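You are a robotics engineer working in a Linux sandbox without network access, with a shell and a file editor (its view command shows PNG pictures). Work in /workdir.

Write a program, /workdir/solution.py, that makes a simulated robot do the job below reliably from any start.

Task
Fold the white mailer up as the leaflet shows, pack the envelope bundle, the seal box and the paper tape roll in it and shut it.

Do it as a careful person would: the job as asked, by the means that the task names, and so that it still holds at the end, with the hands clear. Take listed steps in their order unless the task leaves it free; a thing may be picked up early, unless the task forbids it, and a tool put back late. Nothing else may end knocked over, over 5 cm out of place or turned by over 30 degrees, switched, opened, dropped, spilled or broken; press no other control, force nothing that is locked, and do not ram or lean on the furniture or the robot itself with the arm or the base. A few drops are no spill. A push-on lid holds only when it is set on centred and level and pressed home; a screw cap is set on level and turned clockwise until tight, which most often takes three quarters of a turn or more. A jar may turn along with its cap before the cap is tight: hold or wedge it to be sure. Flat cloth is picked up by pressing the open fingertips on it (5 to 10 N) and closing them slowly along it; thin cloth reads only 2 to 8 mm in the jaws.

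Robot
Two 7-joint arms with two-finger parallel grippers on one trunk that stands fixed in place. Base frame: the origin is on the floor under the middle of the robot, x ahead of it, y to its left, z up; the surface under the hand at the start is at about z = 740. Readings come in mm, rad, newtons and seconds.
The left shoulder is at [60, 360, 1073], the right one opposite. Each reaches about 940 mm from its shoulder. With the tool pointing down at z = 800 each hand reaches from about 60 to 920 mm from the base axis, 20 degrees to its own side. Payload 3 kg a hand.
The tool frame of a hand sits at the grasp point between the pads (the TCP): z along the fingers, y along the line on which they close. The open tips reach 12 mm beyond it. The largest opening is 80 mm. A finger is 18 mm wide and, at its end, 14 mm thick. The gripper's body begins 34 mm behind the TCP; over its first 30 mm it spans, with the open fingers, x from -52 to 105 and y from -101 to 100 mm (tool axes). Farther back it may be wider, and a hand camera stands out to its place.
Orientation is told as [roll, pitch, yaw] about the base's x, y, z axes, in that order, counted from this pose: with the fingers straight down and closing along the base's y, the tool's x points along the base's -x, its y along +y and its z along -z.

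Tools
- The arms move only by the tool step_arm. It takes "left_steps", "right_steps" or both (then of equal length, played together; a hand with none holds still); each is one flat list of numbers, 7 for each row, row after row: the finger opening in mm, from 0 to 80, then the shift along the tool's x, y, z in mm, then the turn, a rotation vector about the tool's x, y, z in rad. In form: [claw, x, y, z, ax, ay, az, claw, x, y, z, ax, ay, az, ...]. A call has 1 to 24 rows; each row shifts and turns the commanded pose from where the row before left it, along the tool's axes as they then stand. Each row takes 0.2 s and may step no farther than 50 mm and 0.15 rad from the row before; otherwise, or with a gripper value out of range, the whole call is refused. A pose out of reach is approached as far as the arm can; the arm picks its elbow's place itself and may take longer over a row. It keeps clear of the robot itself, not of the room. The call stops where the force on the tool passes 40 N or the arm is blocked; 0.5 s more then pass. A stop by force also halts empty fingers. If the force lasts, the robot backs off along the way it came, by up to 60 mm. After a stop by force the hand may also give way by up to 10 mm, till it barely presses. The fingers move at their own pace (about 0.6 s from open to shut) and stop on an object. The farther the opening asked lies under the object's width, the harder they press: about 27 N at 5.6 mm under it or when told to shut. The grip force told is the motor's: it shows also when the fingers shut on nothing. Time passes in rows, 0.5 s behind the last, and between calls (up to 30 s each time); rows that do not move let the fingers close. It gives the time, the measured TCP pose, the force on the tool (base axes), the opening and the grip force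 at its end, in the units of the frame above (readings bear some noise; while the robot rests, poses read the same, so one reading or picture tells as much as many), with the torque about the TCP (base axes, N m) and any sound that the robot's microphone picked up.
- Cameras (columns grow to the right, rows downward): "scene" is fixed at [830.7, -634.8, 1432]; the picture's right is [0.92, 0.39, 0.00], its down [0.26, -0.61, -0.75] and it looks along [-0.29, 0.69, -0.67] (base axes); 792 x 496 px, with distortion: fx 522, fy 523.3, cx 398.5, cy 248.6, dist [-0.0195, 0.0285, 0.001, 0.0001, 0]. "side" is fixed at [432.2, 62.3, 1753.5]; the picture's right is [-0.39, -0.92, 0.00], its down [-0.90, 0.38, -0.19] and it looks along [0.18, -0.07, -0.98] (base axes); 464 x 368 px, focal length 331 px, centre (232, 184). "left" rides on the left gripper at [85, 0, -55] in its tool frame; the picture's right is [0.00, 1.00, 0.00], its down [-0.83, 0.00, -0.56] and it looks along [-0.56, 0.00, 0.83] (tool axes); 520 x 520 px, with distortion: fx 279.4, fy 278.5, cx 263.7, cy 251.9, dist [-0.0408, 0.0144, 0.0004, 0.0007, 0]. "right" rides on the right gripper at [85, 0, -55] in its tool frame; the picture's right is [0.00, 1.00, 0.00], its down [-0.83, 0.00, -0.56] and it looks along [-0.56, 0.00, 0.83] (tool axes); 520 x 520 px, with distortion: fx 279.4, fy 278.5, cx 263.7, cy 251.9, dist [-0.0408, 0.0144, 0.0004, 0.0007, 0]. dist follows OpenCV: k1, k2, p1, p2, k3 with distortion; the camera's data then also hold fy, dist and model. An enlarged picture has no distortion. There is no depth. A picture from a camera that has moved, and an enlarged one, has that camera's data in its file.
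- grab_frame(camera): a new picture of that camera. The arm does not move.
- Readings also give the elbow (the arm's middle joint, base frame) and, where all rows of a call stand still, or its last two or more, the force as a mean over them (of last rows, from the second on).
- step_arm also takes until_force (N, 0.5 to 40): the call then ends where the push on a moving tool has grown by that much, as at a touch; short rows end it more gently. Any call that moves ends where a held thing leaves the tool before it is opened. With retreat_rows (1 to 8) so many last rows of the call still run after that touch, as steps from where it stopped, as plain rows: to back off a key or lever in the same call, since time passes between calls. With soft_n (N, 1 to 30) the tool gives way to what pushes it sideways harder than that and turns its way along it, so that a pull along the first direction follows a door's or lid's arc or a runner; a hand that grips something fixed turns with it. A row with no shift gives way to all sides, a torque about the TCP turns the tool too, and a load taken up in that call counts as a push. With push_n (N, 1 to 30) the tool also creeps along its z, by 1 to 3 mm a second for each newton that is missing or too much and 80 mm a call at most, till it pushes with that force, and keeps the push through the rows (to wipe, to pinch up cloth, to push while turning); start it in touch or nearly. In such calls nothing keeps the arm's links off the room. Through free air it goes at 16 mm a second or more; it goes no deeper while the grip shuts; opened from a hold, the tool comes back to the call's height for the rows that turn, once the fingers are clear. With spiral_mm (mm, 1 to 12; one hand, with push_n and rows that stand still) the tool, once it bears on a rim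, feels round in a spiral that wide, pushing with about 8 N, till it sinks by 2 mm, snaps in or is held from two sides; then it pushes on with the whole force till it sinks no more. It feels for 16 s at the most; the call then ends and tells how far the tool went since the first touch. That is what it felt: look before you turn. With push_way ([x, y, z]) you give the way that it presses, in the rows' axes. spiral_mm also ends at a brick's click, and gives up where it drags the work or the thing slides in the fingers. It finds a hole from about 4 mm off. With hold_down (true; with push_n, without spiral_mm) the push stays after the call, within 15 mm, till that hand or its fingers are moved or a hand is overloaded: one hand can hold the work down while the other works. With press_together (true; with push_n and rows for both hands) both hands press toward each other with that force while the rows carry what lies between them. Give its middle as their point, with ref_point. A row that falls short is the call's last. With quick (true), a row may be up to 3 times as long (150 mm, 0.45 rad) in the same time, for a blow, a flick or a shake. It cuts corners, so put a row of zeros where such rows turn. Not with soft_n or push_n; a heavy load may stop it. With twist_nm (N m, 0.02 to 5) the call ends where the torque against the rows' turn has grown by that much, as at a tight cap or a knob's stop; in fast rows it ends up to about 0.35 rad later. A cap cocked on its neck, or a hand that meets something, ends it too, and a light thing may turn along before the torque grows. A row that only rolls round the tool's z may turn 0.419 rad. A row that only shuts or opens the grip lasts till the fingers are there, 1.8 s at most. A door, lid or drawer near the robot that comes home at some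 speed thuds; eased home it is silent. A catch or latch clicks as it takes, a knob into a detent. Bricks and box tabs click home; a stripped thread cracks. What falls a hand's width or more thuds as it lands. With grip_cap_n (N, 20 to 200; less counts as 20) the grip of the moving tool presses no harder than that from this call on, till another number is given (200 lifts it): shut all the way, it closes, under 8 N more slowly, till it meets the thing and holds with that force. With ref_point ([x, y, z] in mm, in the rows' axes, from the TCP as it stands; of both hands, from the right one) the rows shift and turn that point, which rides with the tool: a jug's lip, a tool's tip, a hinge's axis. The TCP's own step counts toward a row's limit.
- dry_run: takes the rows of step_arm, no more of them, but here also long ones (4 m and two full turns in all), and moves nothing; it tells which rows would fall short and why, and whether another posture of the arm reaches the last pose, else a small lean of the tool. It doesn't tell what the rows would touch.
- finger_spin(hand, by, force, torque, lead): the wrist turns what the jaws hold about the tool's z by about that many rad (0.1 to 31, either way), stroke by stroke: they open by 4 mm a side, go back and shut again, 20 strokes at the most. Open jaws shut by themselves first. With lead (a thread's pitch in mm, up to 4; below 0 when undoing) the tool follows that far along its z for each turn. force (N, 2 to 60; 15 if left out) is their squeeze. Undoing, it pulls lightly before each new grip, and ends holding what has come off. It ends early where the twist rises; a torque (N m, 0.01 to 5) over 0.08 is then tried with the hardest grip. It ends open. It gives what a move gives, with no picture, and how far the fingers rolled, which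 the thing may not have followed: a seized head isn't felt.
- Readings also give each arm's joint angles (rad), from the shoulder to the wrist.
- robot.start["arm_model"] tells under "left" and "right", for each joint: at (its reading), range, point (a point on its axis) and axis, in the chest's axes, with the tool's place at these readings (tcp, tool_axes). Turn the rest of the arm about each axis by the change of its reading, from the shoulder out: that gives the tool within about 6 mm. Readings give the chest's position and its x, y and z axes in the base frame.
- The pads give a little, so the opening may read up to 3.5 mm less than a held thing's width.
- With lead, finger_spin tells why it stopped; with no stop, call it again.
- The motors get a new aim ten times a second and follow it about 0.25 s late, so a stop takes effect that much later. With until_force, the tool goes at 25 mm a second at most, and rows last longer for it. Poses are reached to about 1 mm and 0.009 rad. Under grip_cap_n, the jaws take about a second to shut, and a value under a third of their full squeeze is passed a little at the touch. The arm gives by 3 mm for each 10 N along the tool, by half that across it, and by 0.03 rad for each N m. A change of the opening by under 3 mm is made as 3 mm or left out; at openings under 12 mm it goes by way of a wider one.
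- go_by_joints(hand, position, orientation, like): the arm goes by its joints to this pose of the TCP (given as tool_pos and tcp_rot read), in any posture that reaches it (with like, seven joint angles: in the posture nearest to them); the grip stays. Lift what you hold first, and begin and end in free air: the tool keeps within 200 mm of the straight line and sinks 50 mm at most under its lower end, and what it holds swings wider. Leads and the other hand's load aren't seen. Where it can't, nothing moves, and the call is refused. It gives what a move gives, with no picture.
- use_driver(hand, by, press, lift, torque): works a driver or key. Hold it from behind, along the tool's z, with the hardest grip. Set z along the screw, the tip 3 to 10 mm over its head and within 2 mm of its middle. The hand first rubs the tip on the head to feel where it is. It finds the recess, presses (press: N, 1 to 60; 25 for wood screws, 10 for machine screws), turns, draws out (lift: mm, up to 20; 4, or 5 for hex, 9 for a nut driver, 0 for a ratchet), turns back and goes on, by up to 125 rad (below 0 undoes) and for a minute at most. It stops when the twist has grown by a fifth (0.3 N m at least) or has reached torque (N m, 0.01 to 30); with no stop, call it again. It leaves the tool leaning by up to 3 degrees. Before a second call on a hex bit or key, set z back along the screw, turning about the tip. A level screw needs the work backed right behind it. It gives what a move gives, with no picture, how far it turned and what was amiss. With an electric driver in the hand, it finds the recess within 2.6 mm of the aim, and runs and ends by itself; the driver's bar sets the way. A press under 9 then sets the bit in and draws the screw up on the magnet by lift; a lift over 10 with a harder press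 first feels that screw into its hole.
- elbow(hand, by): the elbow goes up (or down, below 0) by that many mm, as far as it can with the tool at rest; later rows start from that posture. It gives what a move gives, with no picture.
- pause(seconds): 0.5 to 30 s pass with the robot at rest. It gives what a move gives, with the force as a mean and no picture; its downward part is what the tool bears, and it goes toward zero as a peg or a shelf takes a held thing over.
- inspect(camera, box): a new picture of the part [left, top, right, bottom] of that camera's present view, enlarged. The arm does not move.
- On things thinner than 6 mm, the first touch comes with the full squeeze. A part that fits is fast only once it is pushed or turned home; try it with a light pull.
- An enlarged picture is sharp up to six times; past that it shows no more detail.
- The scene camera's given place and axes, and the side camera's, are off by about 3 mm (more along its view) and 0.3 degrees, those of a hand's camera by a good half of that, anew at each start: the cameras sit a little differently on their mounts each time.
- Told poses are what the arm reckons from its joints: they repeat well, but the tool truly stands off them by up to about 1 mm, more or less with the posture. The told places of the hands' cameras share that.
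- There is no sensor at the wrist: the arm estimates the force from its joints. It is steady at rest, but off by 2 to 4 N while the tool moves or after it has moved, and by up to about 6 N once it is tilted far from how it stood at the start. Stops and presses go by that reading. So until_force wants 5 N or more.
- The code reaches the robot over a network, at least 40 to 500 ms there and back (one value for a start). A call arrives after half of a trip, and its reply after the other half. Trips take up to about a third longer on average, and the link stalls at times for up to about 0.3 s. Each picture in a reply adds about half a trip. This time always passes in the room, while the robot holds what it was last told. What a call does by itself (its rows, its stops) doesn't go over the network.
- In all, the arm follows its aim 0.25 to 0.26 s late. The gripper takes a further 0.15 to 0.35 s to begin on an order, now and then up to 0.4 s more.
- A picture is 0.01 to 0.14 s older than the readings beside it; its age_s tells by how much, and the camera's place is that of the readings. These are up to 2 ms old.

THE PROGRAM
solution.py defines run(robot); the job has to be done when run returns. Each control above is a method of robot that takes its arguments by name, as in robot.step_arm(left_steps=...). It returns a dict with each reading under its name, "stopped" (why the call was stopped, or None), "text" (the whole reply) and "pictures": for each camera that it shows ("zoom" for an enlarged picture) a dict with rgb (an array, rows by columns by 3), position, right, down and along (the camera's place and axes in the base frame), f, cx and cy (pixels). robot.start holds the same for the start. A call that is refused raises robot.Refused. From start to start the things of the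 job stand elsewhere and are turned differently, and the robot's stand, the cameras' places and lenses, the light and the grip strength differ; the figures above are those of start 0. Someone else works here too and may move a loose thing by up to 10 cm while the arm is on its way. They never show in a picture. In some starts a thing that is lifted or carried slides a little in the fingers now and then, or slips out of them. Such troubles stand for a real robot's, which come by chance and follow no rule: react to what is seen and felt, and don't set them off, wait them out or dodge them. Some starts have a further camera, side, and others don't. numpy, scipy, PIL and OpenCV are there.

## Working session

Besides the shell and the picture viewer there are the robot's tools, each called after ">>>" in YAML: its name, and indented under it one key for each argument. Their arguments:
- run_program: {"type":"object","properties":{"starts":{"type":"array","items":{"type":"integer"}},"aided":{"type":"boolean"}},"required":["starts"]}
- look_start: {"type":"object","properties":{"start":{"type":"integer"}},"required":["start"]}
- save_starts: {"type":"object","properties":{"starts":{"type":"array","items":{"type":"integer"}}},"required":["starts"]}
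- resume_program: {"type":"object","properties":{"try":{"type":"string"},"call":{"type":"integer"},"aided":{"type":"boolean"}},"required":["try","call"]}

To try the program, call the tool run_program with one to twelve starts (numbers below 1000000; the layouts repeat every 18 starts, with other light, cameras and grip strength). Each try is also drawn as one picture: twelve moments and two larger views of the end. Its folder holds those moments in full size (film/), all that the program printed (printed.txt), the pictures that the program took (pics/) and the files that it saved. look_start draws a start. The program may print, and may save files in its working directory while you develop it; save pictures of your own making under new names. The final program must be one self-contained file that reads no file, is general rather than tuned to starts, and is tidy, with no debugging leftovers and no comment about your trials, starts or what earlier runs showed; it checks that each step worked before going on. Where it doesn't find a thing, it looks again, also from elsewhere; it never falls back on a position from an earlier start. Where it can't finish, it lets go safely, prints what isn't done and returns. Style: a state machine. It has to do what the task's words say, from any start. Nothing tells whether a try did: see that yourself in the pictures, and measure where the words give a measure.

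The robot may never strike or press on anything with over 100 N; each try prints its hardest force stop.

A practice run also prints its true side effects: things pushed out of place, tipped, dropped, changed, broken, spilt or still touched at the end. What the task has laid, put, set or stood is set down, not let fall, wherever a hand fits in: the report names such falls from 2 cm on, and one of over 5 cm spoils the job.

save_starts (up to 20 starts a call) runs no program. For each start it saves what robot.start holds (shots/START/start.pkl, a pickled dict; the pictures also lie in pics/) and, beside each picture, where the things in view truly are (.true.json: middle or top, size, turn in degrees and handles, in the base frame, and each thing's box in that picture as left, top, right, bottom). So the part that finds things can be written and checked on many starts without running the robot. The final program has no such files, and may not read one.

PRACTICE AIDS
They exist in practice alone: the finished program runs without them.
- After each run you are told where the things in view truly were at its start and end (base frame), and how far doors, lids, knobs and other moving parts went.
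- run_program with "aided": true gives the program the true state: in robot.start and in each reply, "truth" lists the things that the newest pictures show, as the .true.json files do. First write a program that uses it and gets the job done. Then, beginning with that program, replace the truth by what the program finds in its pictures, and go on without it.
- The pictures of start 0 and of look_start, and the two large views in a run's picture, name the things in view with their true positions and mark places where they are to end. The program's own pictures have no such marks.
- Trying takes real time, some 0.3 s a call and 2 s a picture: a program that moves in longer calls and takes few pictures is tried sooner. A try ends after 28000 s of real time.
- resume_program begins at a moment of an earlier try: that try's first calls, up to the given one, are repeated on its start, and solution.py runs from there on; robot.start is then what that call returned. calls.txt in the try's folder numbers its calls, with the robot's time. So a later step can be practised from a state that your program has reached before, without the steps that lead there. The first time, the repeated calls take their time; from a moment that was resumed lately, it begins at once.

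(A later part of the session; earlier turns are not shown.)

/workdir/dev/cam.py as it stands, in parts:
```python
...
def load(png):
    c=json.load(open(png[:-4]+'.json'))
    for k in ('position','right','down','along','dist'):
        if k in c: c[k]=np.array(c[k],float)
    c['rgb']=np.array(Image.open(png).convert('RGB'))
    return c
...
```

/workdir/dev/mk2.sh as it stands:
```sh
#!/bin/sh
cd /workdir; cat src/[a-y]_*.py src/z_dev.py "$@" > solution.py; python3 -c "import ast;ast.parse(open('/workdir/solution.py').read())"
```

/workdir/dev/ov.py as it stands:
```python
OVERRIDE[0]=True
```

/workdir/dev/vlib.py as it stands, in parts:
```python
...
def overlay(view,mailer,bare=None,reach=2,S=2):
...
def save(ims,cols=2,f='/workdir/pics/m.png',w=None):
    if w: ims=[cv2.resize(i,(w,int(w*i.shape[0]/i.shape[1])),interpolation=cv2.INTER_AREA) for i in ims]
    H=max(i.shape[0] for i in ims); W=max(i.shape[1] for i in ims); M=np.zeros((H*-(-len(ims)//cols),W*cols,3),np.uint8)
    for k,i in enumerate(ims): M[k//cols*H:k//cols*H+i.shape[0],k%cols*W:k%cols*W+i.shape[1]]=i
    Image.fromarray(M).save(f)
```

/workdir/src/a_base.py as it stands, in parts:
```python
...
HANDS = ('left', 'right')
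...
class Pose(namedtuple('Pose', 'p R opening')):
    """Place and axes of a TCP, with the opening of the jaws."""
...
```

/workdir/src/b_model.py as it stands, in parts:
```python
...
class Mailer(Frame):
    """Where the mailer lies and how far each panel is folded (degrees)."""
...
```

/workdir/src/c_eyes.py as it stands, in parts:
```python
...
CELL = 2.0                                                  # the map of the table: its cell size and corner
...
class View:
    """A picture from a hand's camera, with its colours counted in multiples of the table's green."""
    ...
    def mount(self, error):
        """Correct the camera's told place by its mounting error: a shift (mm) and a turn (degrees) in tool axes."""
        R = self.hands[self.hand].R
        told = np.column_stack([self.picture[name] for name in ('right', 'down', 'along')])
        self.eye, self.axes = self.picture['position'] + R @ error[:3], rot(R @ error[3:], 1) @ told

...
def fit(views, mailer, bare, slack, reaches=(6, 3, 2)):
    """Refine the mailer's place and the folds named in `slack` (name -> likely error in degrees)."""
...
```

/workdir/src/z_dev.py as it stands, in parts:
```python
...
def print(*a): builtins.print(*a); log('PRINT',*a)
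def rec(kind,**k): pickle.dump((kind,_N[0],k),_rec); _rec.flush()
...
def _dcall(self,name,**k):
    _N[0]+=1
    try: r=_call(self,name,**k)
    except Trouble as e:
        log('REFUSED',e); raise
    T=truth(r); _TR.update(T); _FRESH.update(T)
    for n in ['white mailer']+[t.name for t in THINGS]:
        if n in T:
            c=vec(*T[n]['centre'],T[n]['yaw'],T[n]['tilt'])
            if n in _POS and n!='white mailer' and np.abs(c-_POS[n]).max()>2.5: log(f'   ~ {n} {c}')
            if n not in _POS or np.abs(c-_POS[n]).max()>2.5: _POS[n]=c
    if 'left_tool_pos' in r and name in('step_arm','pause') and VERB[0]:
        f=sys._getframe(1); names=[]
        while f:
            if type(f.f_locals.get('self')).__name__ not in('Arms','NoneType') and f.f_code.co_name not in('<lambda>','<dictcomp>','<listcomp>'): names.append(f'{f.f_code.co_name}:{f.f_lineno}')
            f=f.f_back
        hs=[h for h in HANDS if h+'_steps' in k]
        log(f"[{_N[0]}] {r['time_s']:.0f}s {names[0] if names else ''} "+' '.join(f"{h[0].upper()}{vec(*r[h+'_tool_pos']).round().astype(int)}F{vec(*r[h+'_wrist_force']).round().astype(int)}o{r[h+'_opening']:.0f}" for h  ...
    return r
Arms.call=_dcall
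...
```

>>> run_program:
  starts: [0]
  aided: true

```text
start 0: the program ran to its end; ended at 523 s after 245 calls; force stops 2, the hardest at 40 N; side effects: none; picture: runs/046_start0/film.png
truly, at the start (base frame, mm): white mailer middle [577.0, 17.0, 742.0], turned -116.0 degrees; envelope bundle middle [601.0, 285.0, 748.0], turned -61.0 degrees; white mailer inside top [580.0, 15.0, 743.0], turned -116.0 degrees; seal box middle [458.0, 253.0, 748.0], turned 26.0 degrees; paper tape roll middle [612.0, -287.0, 748.0], turned 27.0 degrees; white mailer right inner wall middle [497.0, -149.0, 742.0], turned to -0.0 degrees (shut 90.0, open 0.0); white mailer right wall top middle [512.0, -118.0, 742.0], turned to -0.0 degrees (shut 90.0, open 0.0); white mailer right outer wall middle [527.0, -87.0, 742.0], turned to -0.0 degrees (shut 90.0, open 0.0); white mailer left inner wall middle [657.0, 182.0, 741.0], turned to -0.0 degrees (shut 90.0, open 0.0); white mailer right back ear middle [606.0, -111.0, 741.0], turned to 0.0 degrees (shut 90.0, open 0.0); white mailer left wall top middle [642.0, 152.0, 741.0], turned to -0.0 degrees (shut 90.0, open 0.0); white mailer right front ear middle [459.0, -40.0, 742.0], turned to 0.0 degrees (shut 90.0, open 0.0); white mailer left front ear middle [548.0, 145.0, 742.0], turned to -0.0 degrees (shut 90.0, open 0.0); white mailer right lid wing middle [683.0, -140.0, 741.0], turned to 0.0 degrees (shut 90.0, open 0.0); gusset envelope left flap middle [599.0, -381.0, 741.0], turned to -0.0 degrees (shut 90.0, open 0.0); white mailer left outer wall middle [627.0, 120.0, 742.0], turned to -0.0 degrees (shut 90.0, open 0.0)
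truly, at the end (base frame, mm): white mailer middle [570.0, 10.0, 741.0], turned -89.0 degrees; envelope bundle middle [722.0, 301.0, 748.0], turned -119.0 degrees; white mailer inside top [574.0, 10.0, 743.0], turned -89.0 degrees; seal box middle [458.0, 253.0, 748.0], turned 26.0 degrees; paper tape roll middle [612.0, -287.0, 748.0], turned 27.0 degrees; white mailer tuck flap middle [608.0, 11.0, 931.0], turned to 0.4 degrees (shut 90.0, open 0.0); white mailer left lid wing middle [614.0, 106.0, 854.0], turned to 0.0 degrees (shut 90.0, open 0.0); white mailer lid middle [616.0, 11.0, 854.0], turned to 7.3 degrees (shut 90.0, open 0.0); white mailer left back ear middle [599.0, 99.0, 772.0], turned to 67.3 degrees (shut 90.0, open 0.0); white mailer left front ear middle [538.0, 90.0, 772.0], turned to 88.5 degrees (shut 90.0, open 0.0); white mailer right lid wing middle [619.0, -84.0, 854.0], turned to -0.8 degrees (shut 90.0, open 0.0); white mailer left wall top middle [566.0, 160.0, 742.0], turned to -0.0 degrees (shut 90.0, open 0.0); white mailer left inner wall middle [565.0, 194.0, 742.0], turned to -0.0 degrees (shut 90.0, open 0.0); white mailer left outer wall middle [567.0, 125.0, 742.0], turned to 0.1 degrees (shut 90.0, open 0.0); white mailer back wall middle [621.0, 11.0, 773.0], turned to 89.1 degrees (shut 90.0, open 0.0); white mailer front wall middle [517.0, 9.0, 773.0], turned to 88.9 degrees (shut 90.0, open 0.0)
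truly, parts that move: white mailer right inner wall turns from 90 (shut) to 0 (open) degrees: -0 at the start, -1.5 to 110.3 on the way, 94.7 at the end; white mailer right wall top turns from 90 (shut) to 0 (open) degrees: -0 at the start, -0.4 to 84.8 on the way, 84.7 at the end; white mailer right outer wall turns from 90 (shut) to 0 (open) degrees: -0 at the start, -1.3 to 90 on the way, 89.6 at the end; white mailer left inner wall turns from 90 (shut) to 0 (open) degrees: -0 at the start, -0 to -0 on the way, -0 at the end; white mailer right back ear turns from 90 (shut) to 0 (open) degrees: 0 at the start, -39 to 149.1 on the way, 89.4 at the end; white mailer left wall top turns from 90 (shut) to 0 (open) degrees: -0 at the start, -0 to 0.1 on the way, -0 at the end; white mailer right front ear turns from 90 (shut) to 0 (open) degrees: 0 at the start, -12.7 to 153.8 on the way, 89.4 at the end; white mailer left front ear turns from 90 (shut) to 0 (open) degrees: -0 at the start, -12.7 to 154.9 on the way, 88.5 at the end
solution.py:436: RuntimeWarning: overflow encountered in multiply
  return cv2.distanceTransform((~chart).astype(np.uint8), cv2.DIST_L2, 5) * CELL
While folding the ears in: a hand is blocked.
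While folding the ears in: a place is out of reach.
While folding the ears in: a place is out of reach.
While folding the ears in: a place is out of reach.
While folding the ears in: a place is out of reach.
While folding the ears in: a place is out of reach.
While folding the ears in: a place is out of reach.
While folding the ears in: a place is out of reach.
While folding the ears in: a place is out of reach.
While folding the ears in: a place is out of reach.
While folding the ears in: a place is out of reach.
While folding the ears in: a place is out of reach.
While folding the ears in: a place is out of reach.
While folding the ears in: a place is out of reach.
While folding the ears in: a place is out of reach.
Given up on getting over a trouble. Not done: folding the ears in, lifting the sides, locking the sides, packing the three things, folding the wings, folding the tuck, shutting the lid.
```

```bash
cd /workdir && grep -v '^\[' runs/046_start0/log.txt | cut -c1-230 | head -90; grep -n -B12 -A12 'hand is blocked' runs/046_start0/log.txt | cut -c1-230
```

```text
STATE survey @0 side=1 held=None t=0
  SPOT brown r=480 base=0 (array([600.5, 285.1]), 118) ([601.0, 285.0, 748.0], -61.0, 0)
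  SPOT red r=480 base=0 (array([457., 253.]), 26) ([458.0, 253.0, 748.0], 26.0, 0)
  SPOT blue r=480 base=0 (array([ 611. , -286.2]), 0) ([612.0, -287.0, 748.0], 27.0, 0)
  SURVEY d=(-0.5,0.5,0.1)  flat (590.0, 63.0, 180.0) up (560.0, 40.0, -90.0) {'left': (-1, -1), 'right': (1, 1)} {'brown': (722.0, 300.0, 0.0)}
STATE park @8 side=1 held=None t=11
   ~ envelope bundle [562. 239. 748. -61.   0.]
   ~ envelope bundle [547. 220. 748. -61.   0.]
  SPOT brown r=30 base=0 None ([547.0, 220.0, 748.0], -61.0, 0)
  SPOT brown r=200 base=0 (array([546.1, 220.8]), 118) ([547.0, 220.0, 748.0], -61.0, 0)
  SPOT brown r=30 base=0 (array([546. , 221.2]), 117) ([547.0, 220.0, 748.0], -61.0, 0)
   ~ envelope bundle [546. 220. 776. -62.   0.]
   ~ envelope bundle [ 722.  301.  777. -119.    0.]
   ~ envelope bundle [ 721.  301.  749. -119.    1.]
STATE survey @31 side=1 held=None t=64
  SPOT brown r=480 base=0 (array([721. , 300.7]), 62) ([722.0, 301.0, 748.0], -119.0, 0)
  SPOT red r=480 base=0 (array([456.5, 253.5]), 27) ([458.0, 253.0, 748.0], 26.0, 0)
  SPOT blue r=480 base=0 (array([ 611.1, -286.2]), 0) ([612.0, -287.0, 748.0], 27.0, 0)
  SURVEY d=(-0.6,0.3,0.2)  flat (590.0, 63.0, 180.0) up (560.0, 40.0, -90.0) {'left': (-1, -1), 'right': (1, 1)} {}
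STATE align @39 side=1 held=None t=76
  CONFIRM share=0.90 d=(-0.6,0.3,0.2) 
  TRACK [] share=0.89 0.1s d=(-0.3,0.4,-0.1) 
STATE align @59 side=1 held=None t=117
STATE start_lid @59 side=1 held=None t=117
  CONFIRM share=0.93 d=(0.0,0.0,0.0) 
  TRACK ['bw', 'l'] share=0.89 3.8s d=(-0.7,0.4,-0.1) 
STATE start_lid @77 side=1 held=None t=145
STATE start_front @77 side=1 held=None t=145
  CONFIRM share=0.96 d=(0.0,0.0,0.0) 
  TRACK ['fw'] share=0.88 0.7s d=(-0.1,-0.1,0.0) 
STATE start_front @94 side=1 held=None t=175
STATE raise_back @94 side=1 held=None t=175
  CONFIRM share=0.85 d=(0.0,0.0,0.0) 
  TRACK ['bw', 'l', 'rbe', 'lbe'] share=0.80 5.9s d=(-0.3,-0.1,-0.1) 
STATE raise_back @118 side=1 held=None t=239
STATE raise_front @118 side=1 held=None t=239
  CONFIRM share=0.77 d=(0.0,0.0,0.0) 
  TRACK ['fw', 'rfe', 'lfe'] share=0.68 2.1s d=(0.1,-0.1,0.2) 
STATE raise_front @139 side=1 held=None t=294
STATE turn @139 side=1 held=None t=294
  CONFIRM share=0.41 d=(0.0,0.0,0.0) 
  TRACK [] share=0.70 0.1s d=(-1.1,-1.2,-0.0) bw=93/86
STATE turn @151 side=1 held=('left', (-54, 20)) t=322
STATE ears @151 side=1 held=('left', (-54, 20)) t=322
  TRACK ['rfe'] share=0.90 0.4s d=(-0.0,-0.6,0.2) rfe=-1/88!!
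STATE ears @160 side=1 held=('left', (-54, 20)) t=345
  TRACK ['rbe'] share=0.85 0.5s d=(0.2,-1.1,0.1) 
STATE ears @169 side=1 held=('left', (-54, 20)) t=371
STATE start_side @169 side=1 held=('left', (-54, 20)) t=371
  TRACK ['rr'] share=0.86 0.6s d=(0.3,-0.8,0.1) 
STATE start_side @180 side=1 held=('left', (-54, 20)) t=394
STATE roll_side @180 side=1 held=('left', (-54, 20)) t=394
  TRACK ['row', 'rr', 'riw'] share=0.79 2.0s d=(-0.9,-0.5,0.0) rr=0/85!! riw=-0/94!!
STATE roll_side @198 side=1 held=('left', (-54, 20)) t=436
STATE ears @198 side=-1 held=('left', (-54, 20)) t=436
  TRACK [] share=0.87 0.2s d=(-1.1,0.1,-0.3) 
STATE ears @205 side=-1 held=None t=448
  CONFIRM share=0.91 d=(0.0,0.0,0.0) 
  TRACK [] share=0.90 0.1s d=(-0.7,1.2,-0.2) 
STATE ears @215 side=-1 held=('right', (54, 20)) t=467
  TRACK ['lfe'] share=0.90 0.4s d=(-1.0,0.4,-0.2) lfe=-0/89!!
STATE ears @224 side=-1 held=('right', (54, 20)) t=490
PRINT While folding the ears in: a hand is blocked.
PRINT While folding the ears in: a place is out of reach.
PRINT While folding the ears in: a place is out of reach.
PRINT While folding the ears in: a place is out of reach.
PRINT While folding the ears in: a place is out of reach.
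PRINT While folding the ears in: a place is out of reach.
PRINT While folding the ears in: a place is out of reach.
PRINT While folding the ears in: a place is out of reach.
PRINT While folding the ears in: a place is out of reach.
PRINT While folding the ears in: a place is out of reach.
PRINT While folding the ears in: a place is out of reach.
PRINT While folding the ears in: a place is out of reach.
PRINT While folding the ears in: a place is out of reach.
PRINT While folding the ears in: a place is out of reach.
PRINT While folding the ears in: a place is out of reach.
PRINT Given up on getting over a trouble. Not done: folding the ears in, lifting the sides, locking the sides, packing the three things, folding the wings, folding the tuck, shutting the lid.
238-[219] 478s fold_ear:968 L[534 142 788]F[2 1 0]o80 | ([561.0, 41.0], -90.0, 0) fw=89 lbe=-19 lfe=155 rbe=89 rfe=89 riw=95 row=90 rr=85  
239-[220] 482s fold_ear:969  | ([561.0, 41.0], -90.0, 0) fw=89 lbe=-19 lfe=155 rbe=89 rfe=89 riw=95 row=90 rr=85  
240-[221] 484s fold_ear:970 L[537 185 832]F[2 0 1]o80 | ([561.0, 41.0], -90.0, 0) fw=89 lfe=89 rbe=89 rfe=89 riw=95 row=90 rr=85  
241-[222] 489s look:1383 L[ 533  148 1097]F[1 1 1]o80 | ([561.0, 41.0], -90.0, 0) bw=89 fw=89 lfe=89 l=8 rbe=89 rfe=89 riw=95 row=90 rr=85  
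242-[223] 490s look:1383 L[ 533  148 1097]F[1 1 1]o80 | ([561.0, 41.0], -90.0, 0) bw=89 fw=89 lfe=89 l=8 rbe=89 rfe=89 riw=95 row=90 rr=85  
243-  TRACK ['lfe'] share=0.90 0.4s d=(-1.0,0.4,-0.2) lfe=-0/89!!
244-STATE ears @224 side=-1 held=('right', (54, 20)) t=490
245-[225] 494s fold_ear:966 L[619 234 784]F[0 0 0]o80 | ([561.0, 41.0], -90.0, 0) bw=89 fw=89 lbe=-19 rbe=89 rfe=89 riw=95 row=90 rr=85  
246-[226] 495s fold_ear:966 L[619 234 784]F[0 0 0]o80 | ([561.0, 41.0], -90.0, 0) bw=89 fw=89 lbe=-19 rbe=89 rfe=89 riw=95 row=90 rr=85  
247-[227] 497s fold_ear:967 L[683 193 784]F[ 0  1 -1]o80 | ([561.0, 41.0], -90.0, 0) bw=89 fw=89 lbe=-19 rbe=89 rfe=89 riw=95 row=90 rr=85  
248-[228] 503s fold_ear:968 L[574 159 789]F[-1  1 -1]o80 | ([562.0, 40.0], -90.0, 0) fw=89 lbe=121 lfe=89 rfe=89 riw=95 row=90 rr=85 STOP stopped in row 21 (left hand): the arm was blocked (arm near the other arm); the commanded p
249-[229] 504s fold_ear:968 L[575 157 789]F[ 2  1 -1]o80 | ([562.0, 39.0], -91.0, 0) fw=89 lbe=123 lfe=89 rfe=89 riw=95 row=90 rr=85 STOP stopped in row 2 (left hand): the arm was blocked (arm near the other arm); the commanded po
250:PRINT While folding the ears in: a hand is blocked.
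251-[230] 505s back_off:1460 L[575 157 789]F[ 2  1 -1]o80 | ([562.0, 39.0], -91.0, 0) fw=89 lbe=123 lfe=89 rfe=89 riw=95 row=90 rr=85  
252-[231] 508s back_off:1460 R[508 -32 844]F[-1  1 -2]o28 | ([568.0, 13.0], -90.0, 0) fw=89 lbe=80 lfe=89 rfe=89 riw=95 row=90 rr=85  
253-[232] 510s look:1383 L[ 574  158 1016]F[1 1 0]o80 R[ 508  -33 1081]F[-2  2 -1]o28 | ([570.0, 10.0], -89.0, 0) bw=89 lbe=67 lfe=88 l=7 rr=85  
254-PRINT While folding the ears in: a place is out of reach.
255-[233] 512s look:1383 L[ 574  159 1021]F[2 1 0]o80 R[ 508  -32 1121]F[-3  2  0]o80 | ([570.0, 10.0], -89.0, 0) bw=89 fw=89 lbe=67 lfe=88 l=7  
256-PRINT While folding the ears in: a place is out of reach.
257-[234] 512s look:1383 L[ 573  159 1026]F[ 1  2 -1]o80 R[ 508  -32 1161]F[-2  0  0]o80 | ([570.0, 10.0], -89.0, 0) bw=89 fw=89 lbe=67 lfe=88 l=7  
258-PRINT While folding the ears in: a place is out of reach.
259-[235] 513s look:1383 L[ 573  160 1030]F[ 2  1 -1]o80 R[ 508  -32 1161]F[-3  1  0]o80 | ([570.0, 10.0], -89.0, 0) bw=89 fw=89 lbe=67 lfe=88 l=7  
260-PRINT While folding the ears in: a place is out of reach.
261-[236] 514s look:1383 L[ 572  160 1038]F[ 1  2 -1]o80 R[ 508  -32 1161]F[-3  1  1]o80 | ([570.0, 10.0], -89.0, 0) bw=89 fw=89 lbe=67 lfe=88 l=7  
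262-PRINT While folding the ears in: a place is out of reach.
```

View /workdir/runs/046_start0/film.png

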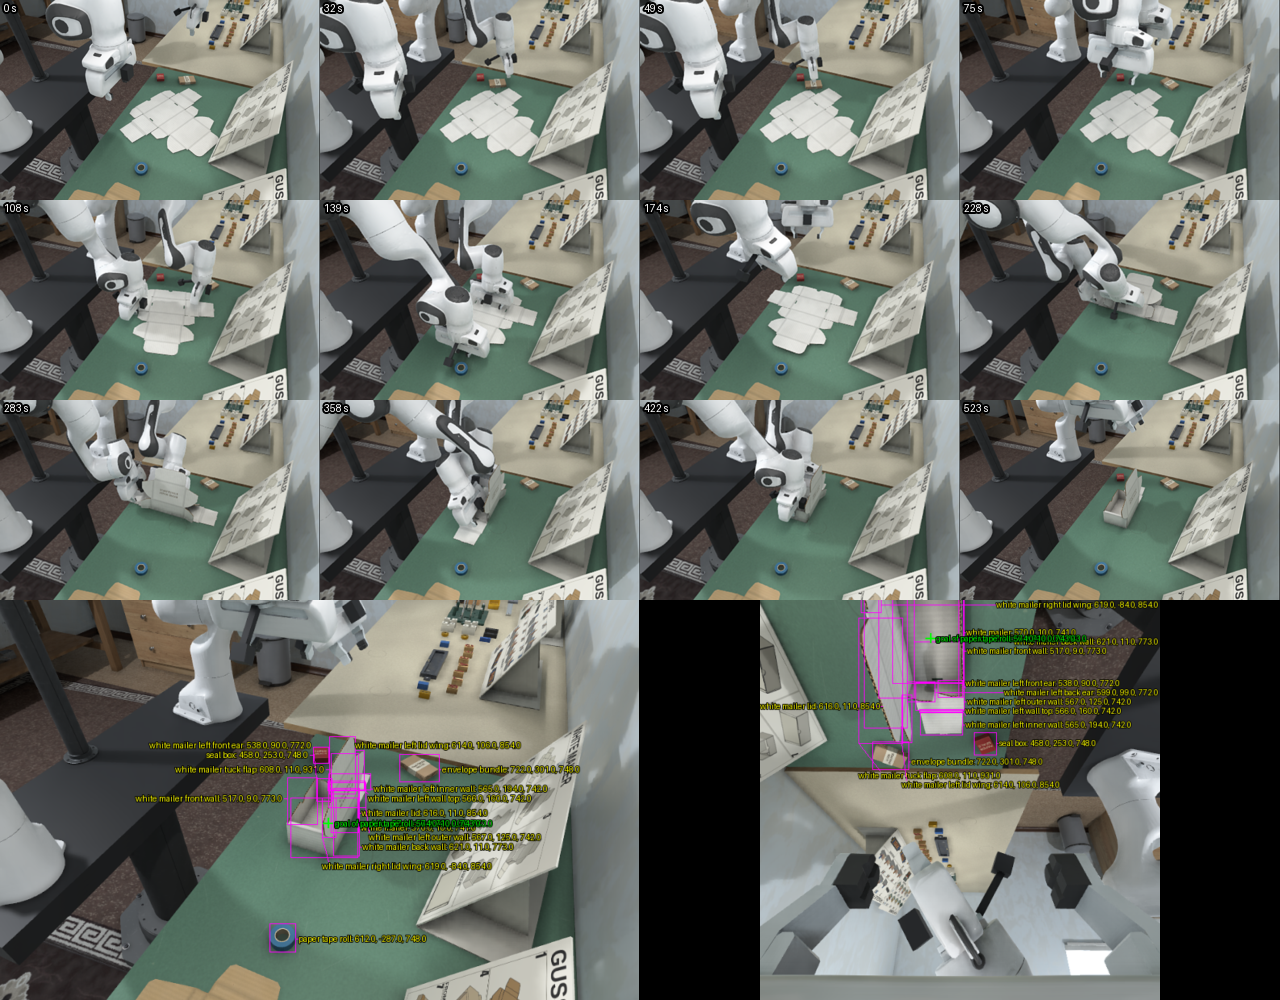

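```bash
cd /workdir && sed -n '226,236p' runs/046_start0/calls.txt | cut -c1-400; python3 -c "
import pickle
d=pickle.load(open('/workdir/shots/0/start.pkl','rb'))
import pprint; pprint.pprint(d['arm_model'],width=200,compact=True); print([k for k in d])"; grep -n 'near the other' runs/046_start0/log.txt | head -1 | cut -c1-400; grep -l 'near the other' runs/*/log.txt
```

```text
226 495.1 s step_arm
227 497.4 s step_arm
228 502.7 s step_arm
229 503.7 s step_arm
230 505.0 s step_arm
231 507.7 s step_arm
232 509.9 s step_arm
233 511.6 s step_arm
234 512.5 s step_arm
235 513.4 s step_arm
236 514.3 s step_arm
{'left': {'at': [0.07784, 0.04887, -0.02356, 2.14972, 0.00105, 0.94544, 0.05411],
          'axis': [[0.0, 0.0, -1.0], [0.0778, 0.997, 0.0], [-0.0487, 0.0038, -0.9988], [0.0543, 0.9985, 0.0012], [-0.8082, 0.0433, 0.5873], [0.0537, 0.9986, 0.0003], [0.0023, -0.0005, 1.0]],
          'point': [[60.0, 360.0, 0.0], [60.0, 360.0, 0.0], [75.4, 358.8, 315.6], [157.7, 354.3, 311.6], [516.4, 335.0, 152.8], [516.4, 335.0, 152.8], [604.0, 330.3, 45.6]],
          'range': [[-2.86234, 2.86234], [-1.72788, 1.72788], [-2.86234, 2.86234], [0.10472, 3.03687], [-2.86234, 2.86234], [-0.57596, 3.12414], [-3.64774, 2.07694]],
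          'slides': [False, False, False, False, False, False, False],
          'tcp': [603.8, 330.4, -54.4],
          'tool_axes': [[-1.0, -0.0003, 0.0023], [-0.0003, 1.0, 0.0005], [-0.0023, 0.0005, -1.0]]},
 'right': {'at': [0.22358, -0.16616, 0.09774, 2.37086, 0.02007, 0.93777, 0.31015],
           'axis': [[0.0, 0.0, 1.0], [-0.2217, 0.9751, 0.0], [-0.1613, -0.0367, 0.9862], [-0.3146, 0.9491, -0.0161], [0.7674, 0.2443, -0.5928], [-0.3033, 0.9529, 0.0], [-0.0014, -0.0004, -1.0]],
           'point': [[60.0, -360.0, 0.0], [60.0, -360.0, 0.0], [9.0, -371.6, 311.6], [86.2, -345.8, 325.2], [427.0, -235.6, 164.0], [427.0, -235.6, 164.0], [510.7, -208.9, 56.9]],
           'range': [[-2.86234, 2.86234], [-1.72788, 1.72788], [-2.86234, 2.86234], [0.10472, 3.03687], [-2.86234, 2.86234], [-0.57596, 3.12414], [-3.64774, 2.07694]],
           'slides': [False, False, False, False, False, False, False],
           'tcp': [510.5, -209.0, -43.1],
           'tool_axes': [[-1.0, 0.0019, 0.0014], [0.0019, 1.0, -0.0004], [-0.0014, -0.0004, -1.0]]}}
['stopped', 'text', 'time_s', 'left_tool_pos', 'left_tcp_rot', 'left_wrist_force', 'left_wrist_torque', 'left_opening', 'left_finger_force', 'left_joint angles', 'left_elbow', 'right_tool_pos', 'right_tcp_rot', 'right_wrist_force', 'right_wrist_torque', 'right_opening', 'right_finger_force', 'right_joint angles', 'right_elbow', 'chest position', 'chest axes', 'pictures', 'arm_model']
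248:[228] 503s fold_ear:968 L[574 159 789]F[-1  1 -1]o80 | ([562.0, 40.0], -90.0, 0) fw=89 lbe=121 lfe=89 rfe=89 riw=95 row=90 rr=85 STOP stopped in row 21 (left hand): the arm was blocked (arm near the other arm); the commanded pose is now the mea 
runs/046_start0/log.txt
```

```bash
cd /workdir && python3 - <<'EOF'
p='/workdir/src/z_dev.py'; s=open(p).read()
s=s.replace("""        hs=[h for h in HANDS if h+'_steps' in k]
""","""        hs=[h for h in HANDS if h+'_steps' in k]
        rec('joints',at=names[0] if names else '',hs=hs,**{h:(r[h+'_joint angles'],r[h+'_elbow'],r[h+'_tool_pos'],r[h+'_tcp_rot']) for h in HANDS})
""")
open(p,'w').write(s)
p='/workdir/src/c_eyes.py'; s=open(p).read()
s=s.replace("cv2.DIST_L2, 5) * CELL","cv2.DIST_L2, 5).clip(0, 500) * CELL"); open(p,'w').write(s)
EOF
cat >> dev/vlib.py <<'EOF'
def records(d):
    f=open(f'/workdir/runs/{d}/rec.pkl','rb'); out=[]
    try:
        while True: out.append(pickle.load(f))
    except (EOFError,pickle.UnpicklingError): return out
_PICS={}
def rview(d,v):
    if d not in _PICS:
        _PICS[d]={}
        for f in glob.glob(f'/workdir/runs/{d}/pics/*.png'):
            a=np.array(Image.open(f).convert('RGB')); _PICS[d][a.shape,int(a.sum())]=f
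    pic,key,hand,hands,green,err=v
    V=View(dict(pic,rgb=np.array(Image.open(_PICS[d][key]).convert('RGB'))),hand,{k:Pose(*p) for k,p in hands.items()},green); V.mount(err); return V
def rbare(R):
    import zlib
    return [pickle.loads(zlib.decompress(k['job']['_']['table']))['bare'] for kind,n,k in R if kind=='state' and '_' in k['job']][-1]
EOF
cat > dev/v5.py <<'EOF'
exec(open('/workdir/dev/vlib.py').read())
d=sys.argv[1]; R=records(d); bare=rbare(R); ims=[]
for kind,n,k in R:
    if kind in('track','confirm') and str(n) in sys.argv[2:]:
        for v in k['views']:
            V=rview(d,v); m=fit([V],Mailer(*k['truth']),bare,{}); ims.append(overlay(V,m,bare,2.5,1)); print(n,V.colours.shape)
save(ims,2)
EOF
python3 - <<'EOF'
import sys; sys.argv=['']
exec(open('/workdir/dev/vlib.py').read())
print([(kind[0],n) for kind,n,k in records('046_start0') if kind in('track','confirm')])
EOF
python3 dev/v5.py 046_start0 160 169 198 224; dev/mk2.sh dev/ov.py
```

```text
[('c', 43), ('t', 59), ('c', 63), ('t', 77), ('c', 81), ('t', 94), ('c', 98), ('t', 118), ('c', 123), ('t', 139), ('c', 145), ('t', 151), ('t', 160), ('t', 169), ('t', 180), ('t', 198), ('t', 205), ('c', 210), ('t', 215), ('t', 224)]
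160 (520, 520, 3)
169 (520, 520, 3)
198 (520, 520, 3)
224 (520, 520, 3)
```

View /workdir/pics/m.png

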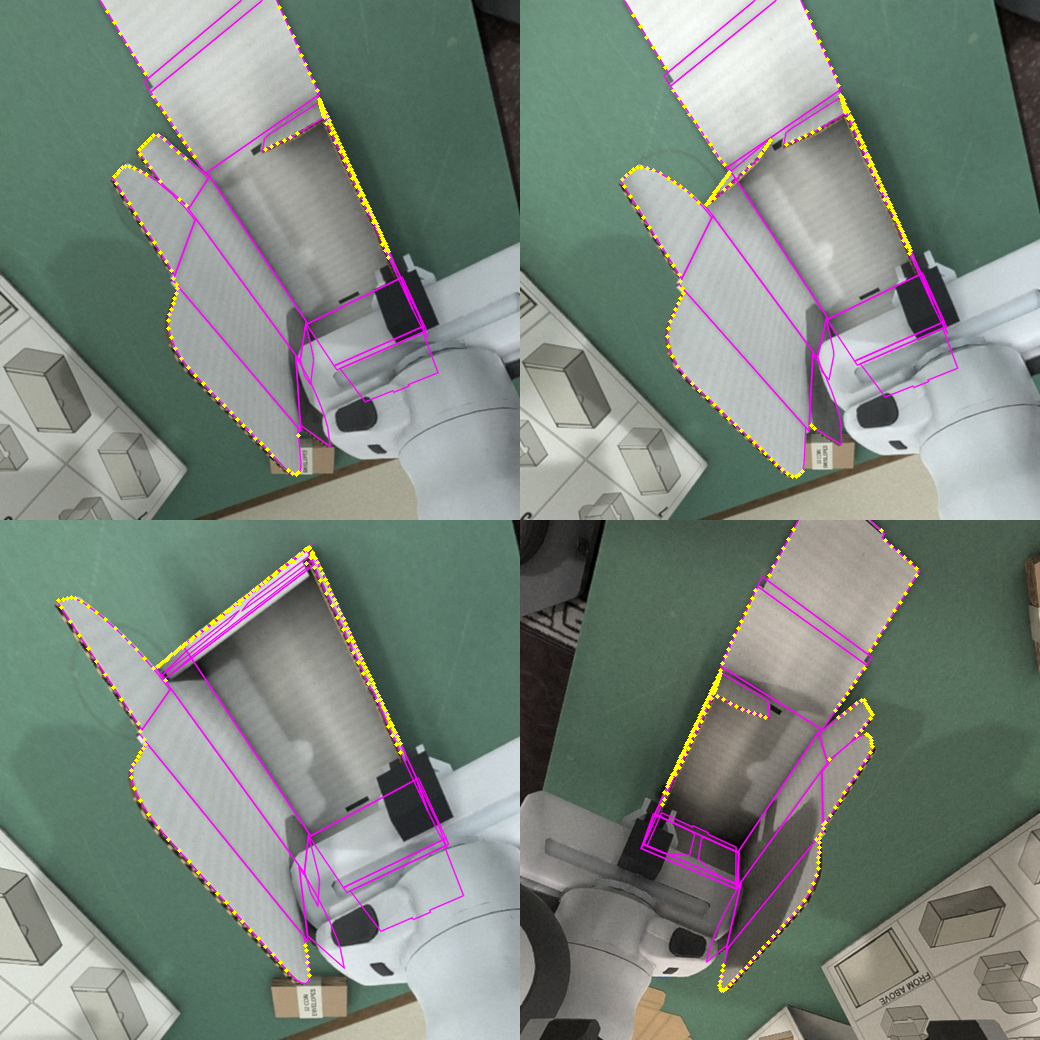

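>>> run_program:
  starts: [1]
  aided: true

```text
start 1: the program ran to its end; ended at 397 s after 200 calls; force stops 0; side effects: none; picture: runs/047_start1/film.png
truly, at the start (base frame, mm): white mailer middle [687.0, -92.0, 741.0], turned 114.0 degrees; envelope bundle middle [528.0, 138.0, 748.0], turned 48.0 degrees; white mailer inside top [684.0, -94.0, 743.0], turned 114.0 degrees; seal box middle [698.0, 150.0, 748.0], turned -8.0 degrees; paper tape roll middle [697.0, -407.0, 748.0], turned 1.0 degrees; white mailer right inner wall middle [612.0, 76.0, 741.0], turned to -0.0 degrees (shut 90.0, open 0.0); white mailer right wall top middle [626.0, 45.0, 741.0], turned to -0.0 degrees (shut 90.0, open 0.0); white mailer right outer wall middle [640.0, 13.0, 741.0], turned to -0.0 degrees (shut 90.0, open 0.0); white mailer right back ear middle [571.0, -32.0, 741.0], turned to 0.0 degrees (shut 90.0, open 0.0); white mailer tuck flap middle [466.0, -191.0, 741.0], turned to -0.0 degrees (shut 90.0, open 0.0); white mailer lid middle [537.0, -159.0, 741.0], turned to -0.0 degrees (shut 90.0, open 0.0); white mailer left lid wing middle [576.0, -246.0, 741.0], turned to 0.0 degrees (shut 90.0, open 0.0); white mailer right lid wing middle [498.0, -72.0, 741.0], turned to 0.0 degrees (shut 90.0, open 0.0); white mailer right front ear middle [720.0, 35.0, 741.0], turned to -0.0 degrees (shut 90.0, open 0.0); white mailer back wall middle [611.0, -126.0, 741.0], turned to -0.0 degrees (shut 90.0, open 0.0); white mailer left back ear middle [654.0, -219.0, 741.0], turned to 0.0 degrees (shut 90.0, open 0.0)
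truly, at the end (base frame, mm): white mailer middle [647.0, -80.0, 741.0], turned 180.0 degrees; envelope bundle middle [586.0, 203.0, 748.0], turned 59.0 degrees; white mailer inside top [647.0, -84.0, 743.0], turned 180.0 degrees; seal box middle [698.0, 150.0, 748.0], turned -8.0 degrees; paper tape roll middle [699.0, -426.0, 748.0], turned 1.0 degrees; white mailer tuck flap middle [647.0, -104.0, 929.0], turned to 1.3 degrees (shut 90.0, open 0.0); white mailer right lid wing middle [552.0, -119.0, 853.0], turned to 0.0 degrees (shut 90.0, open 0.0); white mailer lid middle [647.0, -120.0, 853.0], turned to 10.3 degrees (shut 90.0, open 0.0); white mailer left lid wing middle [742.0, -121.0, 853.0], turned to 0.1 degrees (shut 90.0, open 0.0); white mailer front wall middle [647.0, -25.0, 773.0], turned to 84.9 degrees (shut 90.0, open 0.0); white mailer right front ear middle [545.0, -24.0, 771.0], turned to -0.9 degrees (shut 90.0, open 0.0); white mailer right back ear middle [545.0, -137.0, 772.0], turned to -18.7 degrees (shut 90.0, open 0.0); white mailer back wall middle [647.0, -130.0, 773.0], turned to 91.1 degrees (shut 90.0, open 0.0); white mailer left back ear middle [748.0, -138.0, 772.0], turned to -18.7 degrees (shut 90.0, open 0.0); white mailer left front ear middle [750.0, -26.0, 771.0], turned to -0.9 degrees (shut 90.0, open 0.0); white mailer right outer wall middle [532.0, -79.0, 742.0], turned to 0.0 degrees (shut 90.0, open 0.0)
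truly, parts that move: white mailer right inner wall turns from 90 (shut) to 0 (open) degrees: -0 at the start, -0 to 0.6 on the way, 0.3 at the end; white mailer right wall top turns from 90 (shut) to 0 (open) degrees: -0 at the start, -0.5 to 0.1 on the way, -0.4 at the end; white mailer right outer wall turns from 90 (shut) to 0 (open) degrees: -0 at the start, -0.7 to 0.1 on the way, 0 at the end; white mailer right back ear turns from 90 (shut) to 0 (open) degrees: 0 at the start, -38.8 to 0.1 on the way, -18.7 at the end; white mailer tuck flap turns from 90 (shut) to 0 (open) degrees: -0 at the start, -0 to 7.9 on the way, 1.3 at the end; white mailer lid turns from 90 (shut) to 0 (open) degrees: -0 at the start, -0 to 24.2 on the way, 10.3 at the end; white mailer left lid wing turns from 90 (shut) to 0 (open) degrees: 0 at the start, 0 to 0.1 on the way, 0.1 at the end; white mailer right lid wing turns from 90 (shut) to 0 (open) degrees: 0 at the start, 0 to 0 on the way, 0 at the end
While turning the mailer: a place is out of reach.
While turning the mailer: a place is out of reach.
While turning the mailer: a place is out of reach.
While turning the mailer: a place is out of reach.
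Given up on turning the mailer. Not done: turning the mailer, folding the ears in, lifting the sides, locking the sides, packing the three things, folding the wings, folding the tuck, shutting the lid.
```

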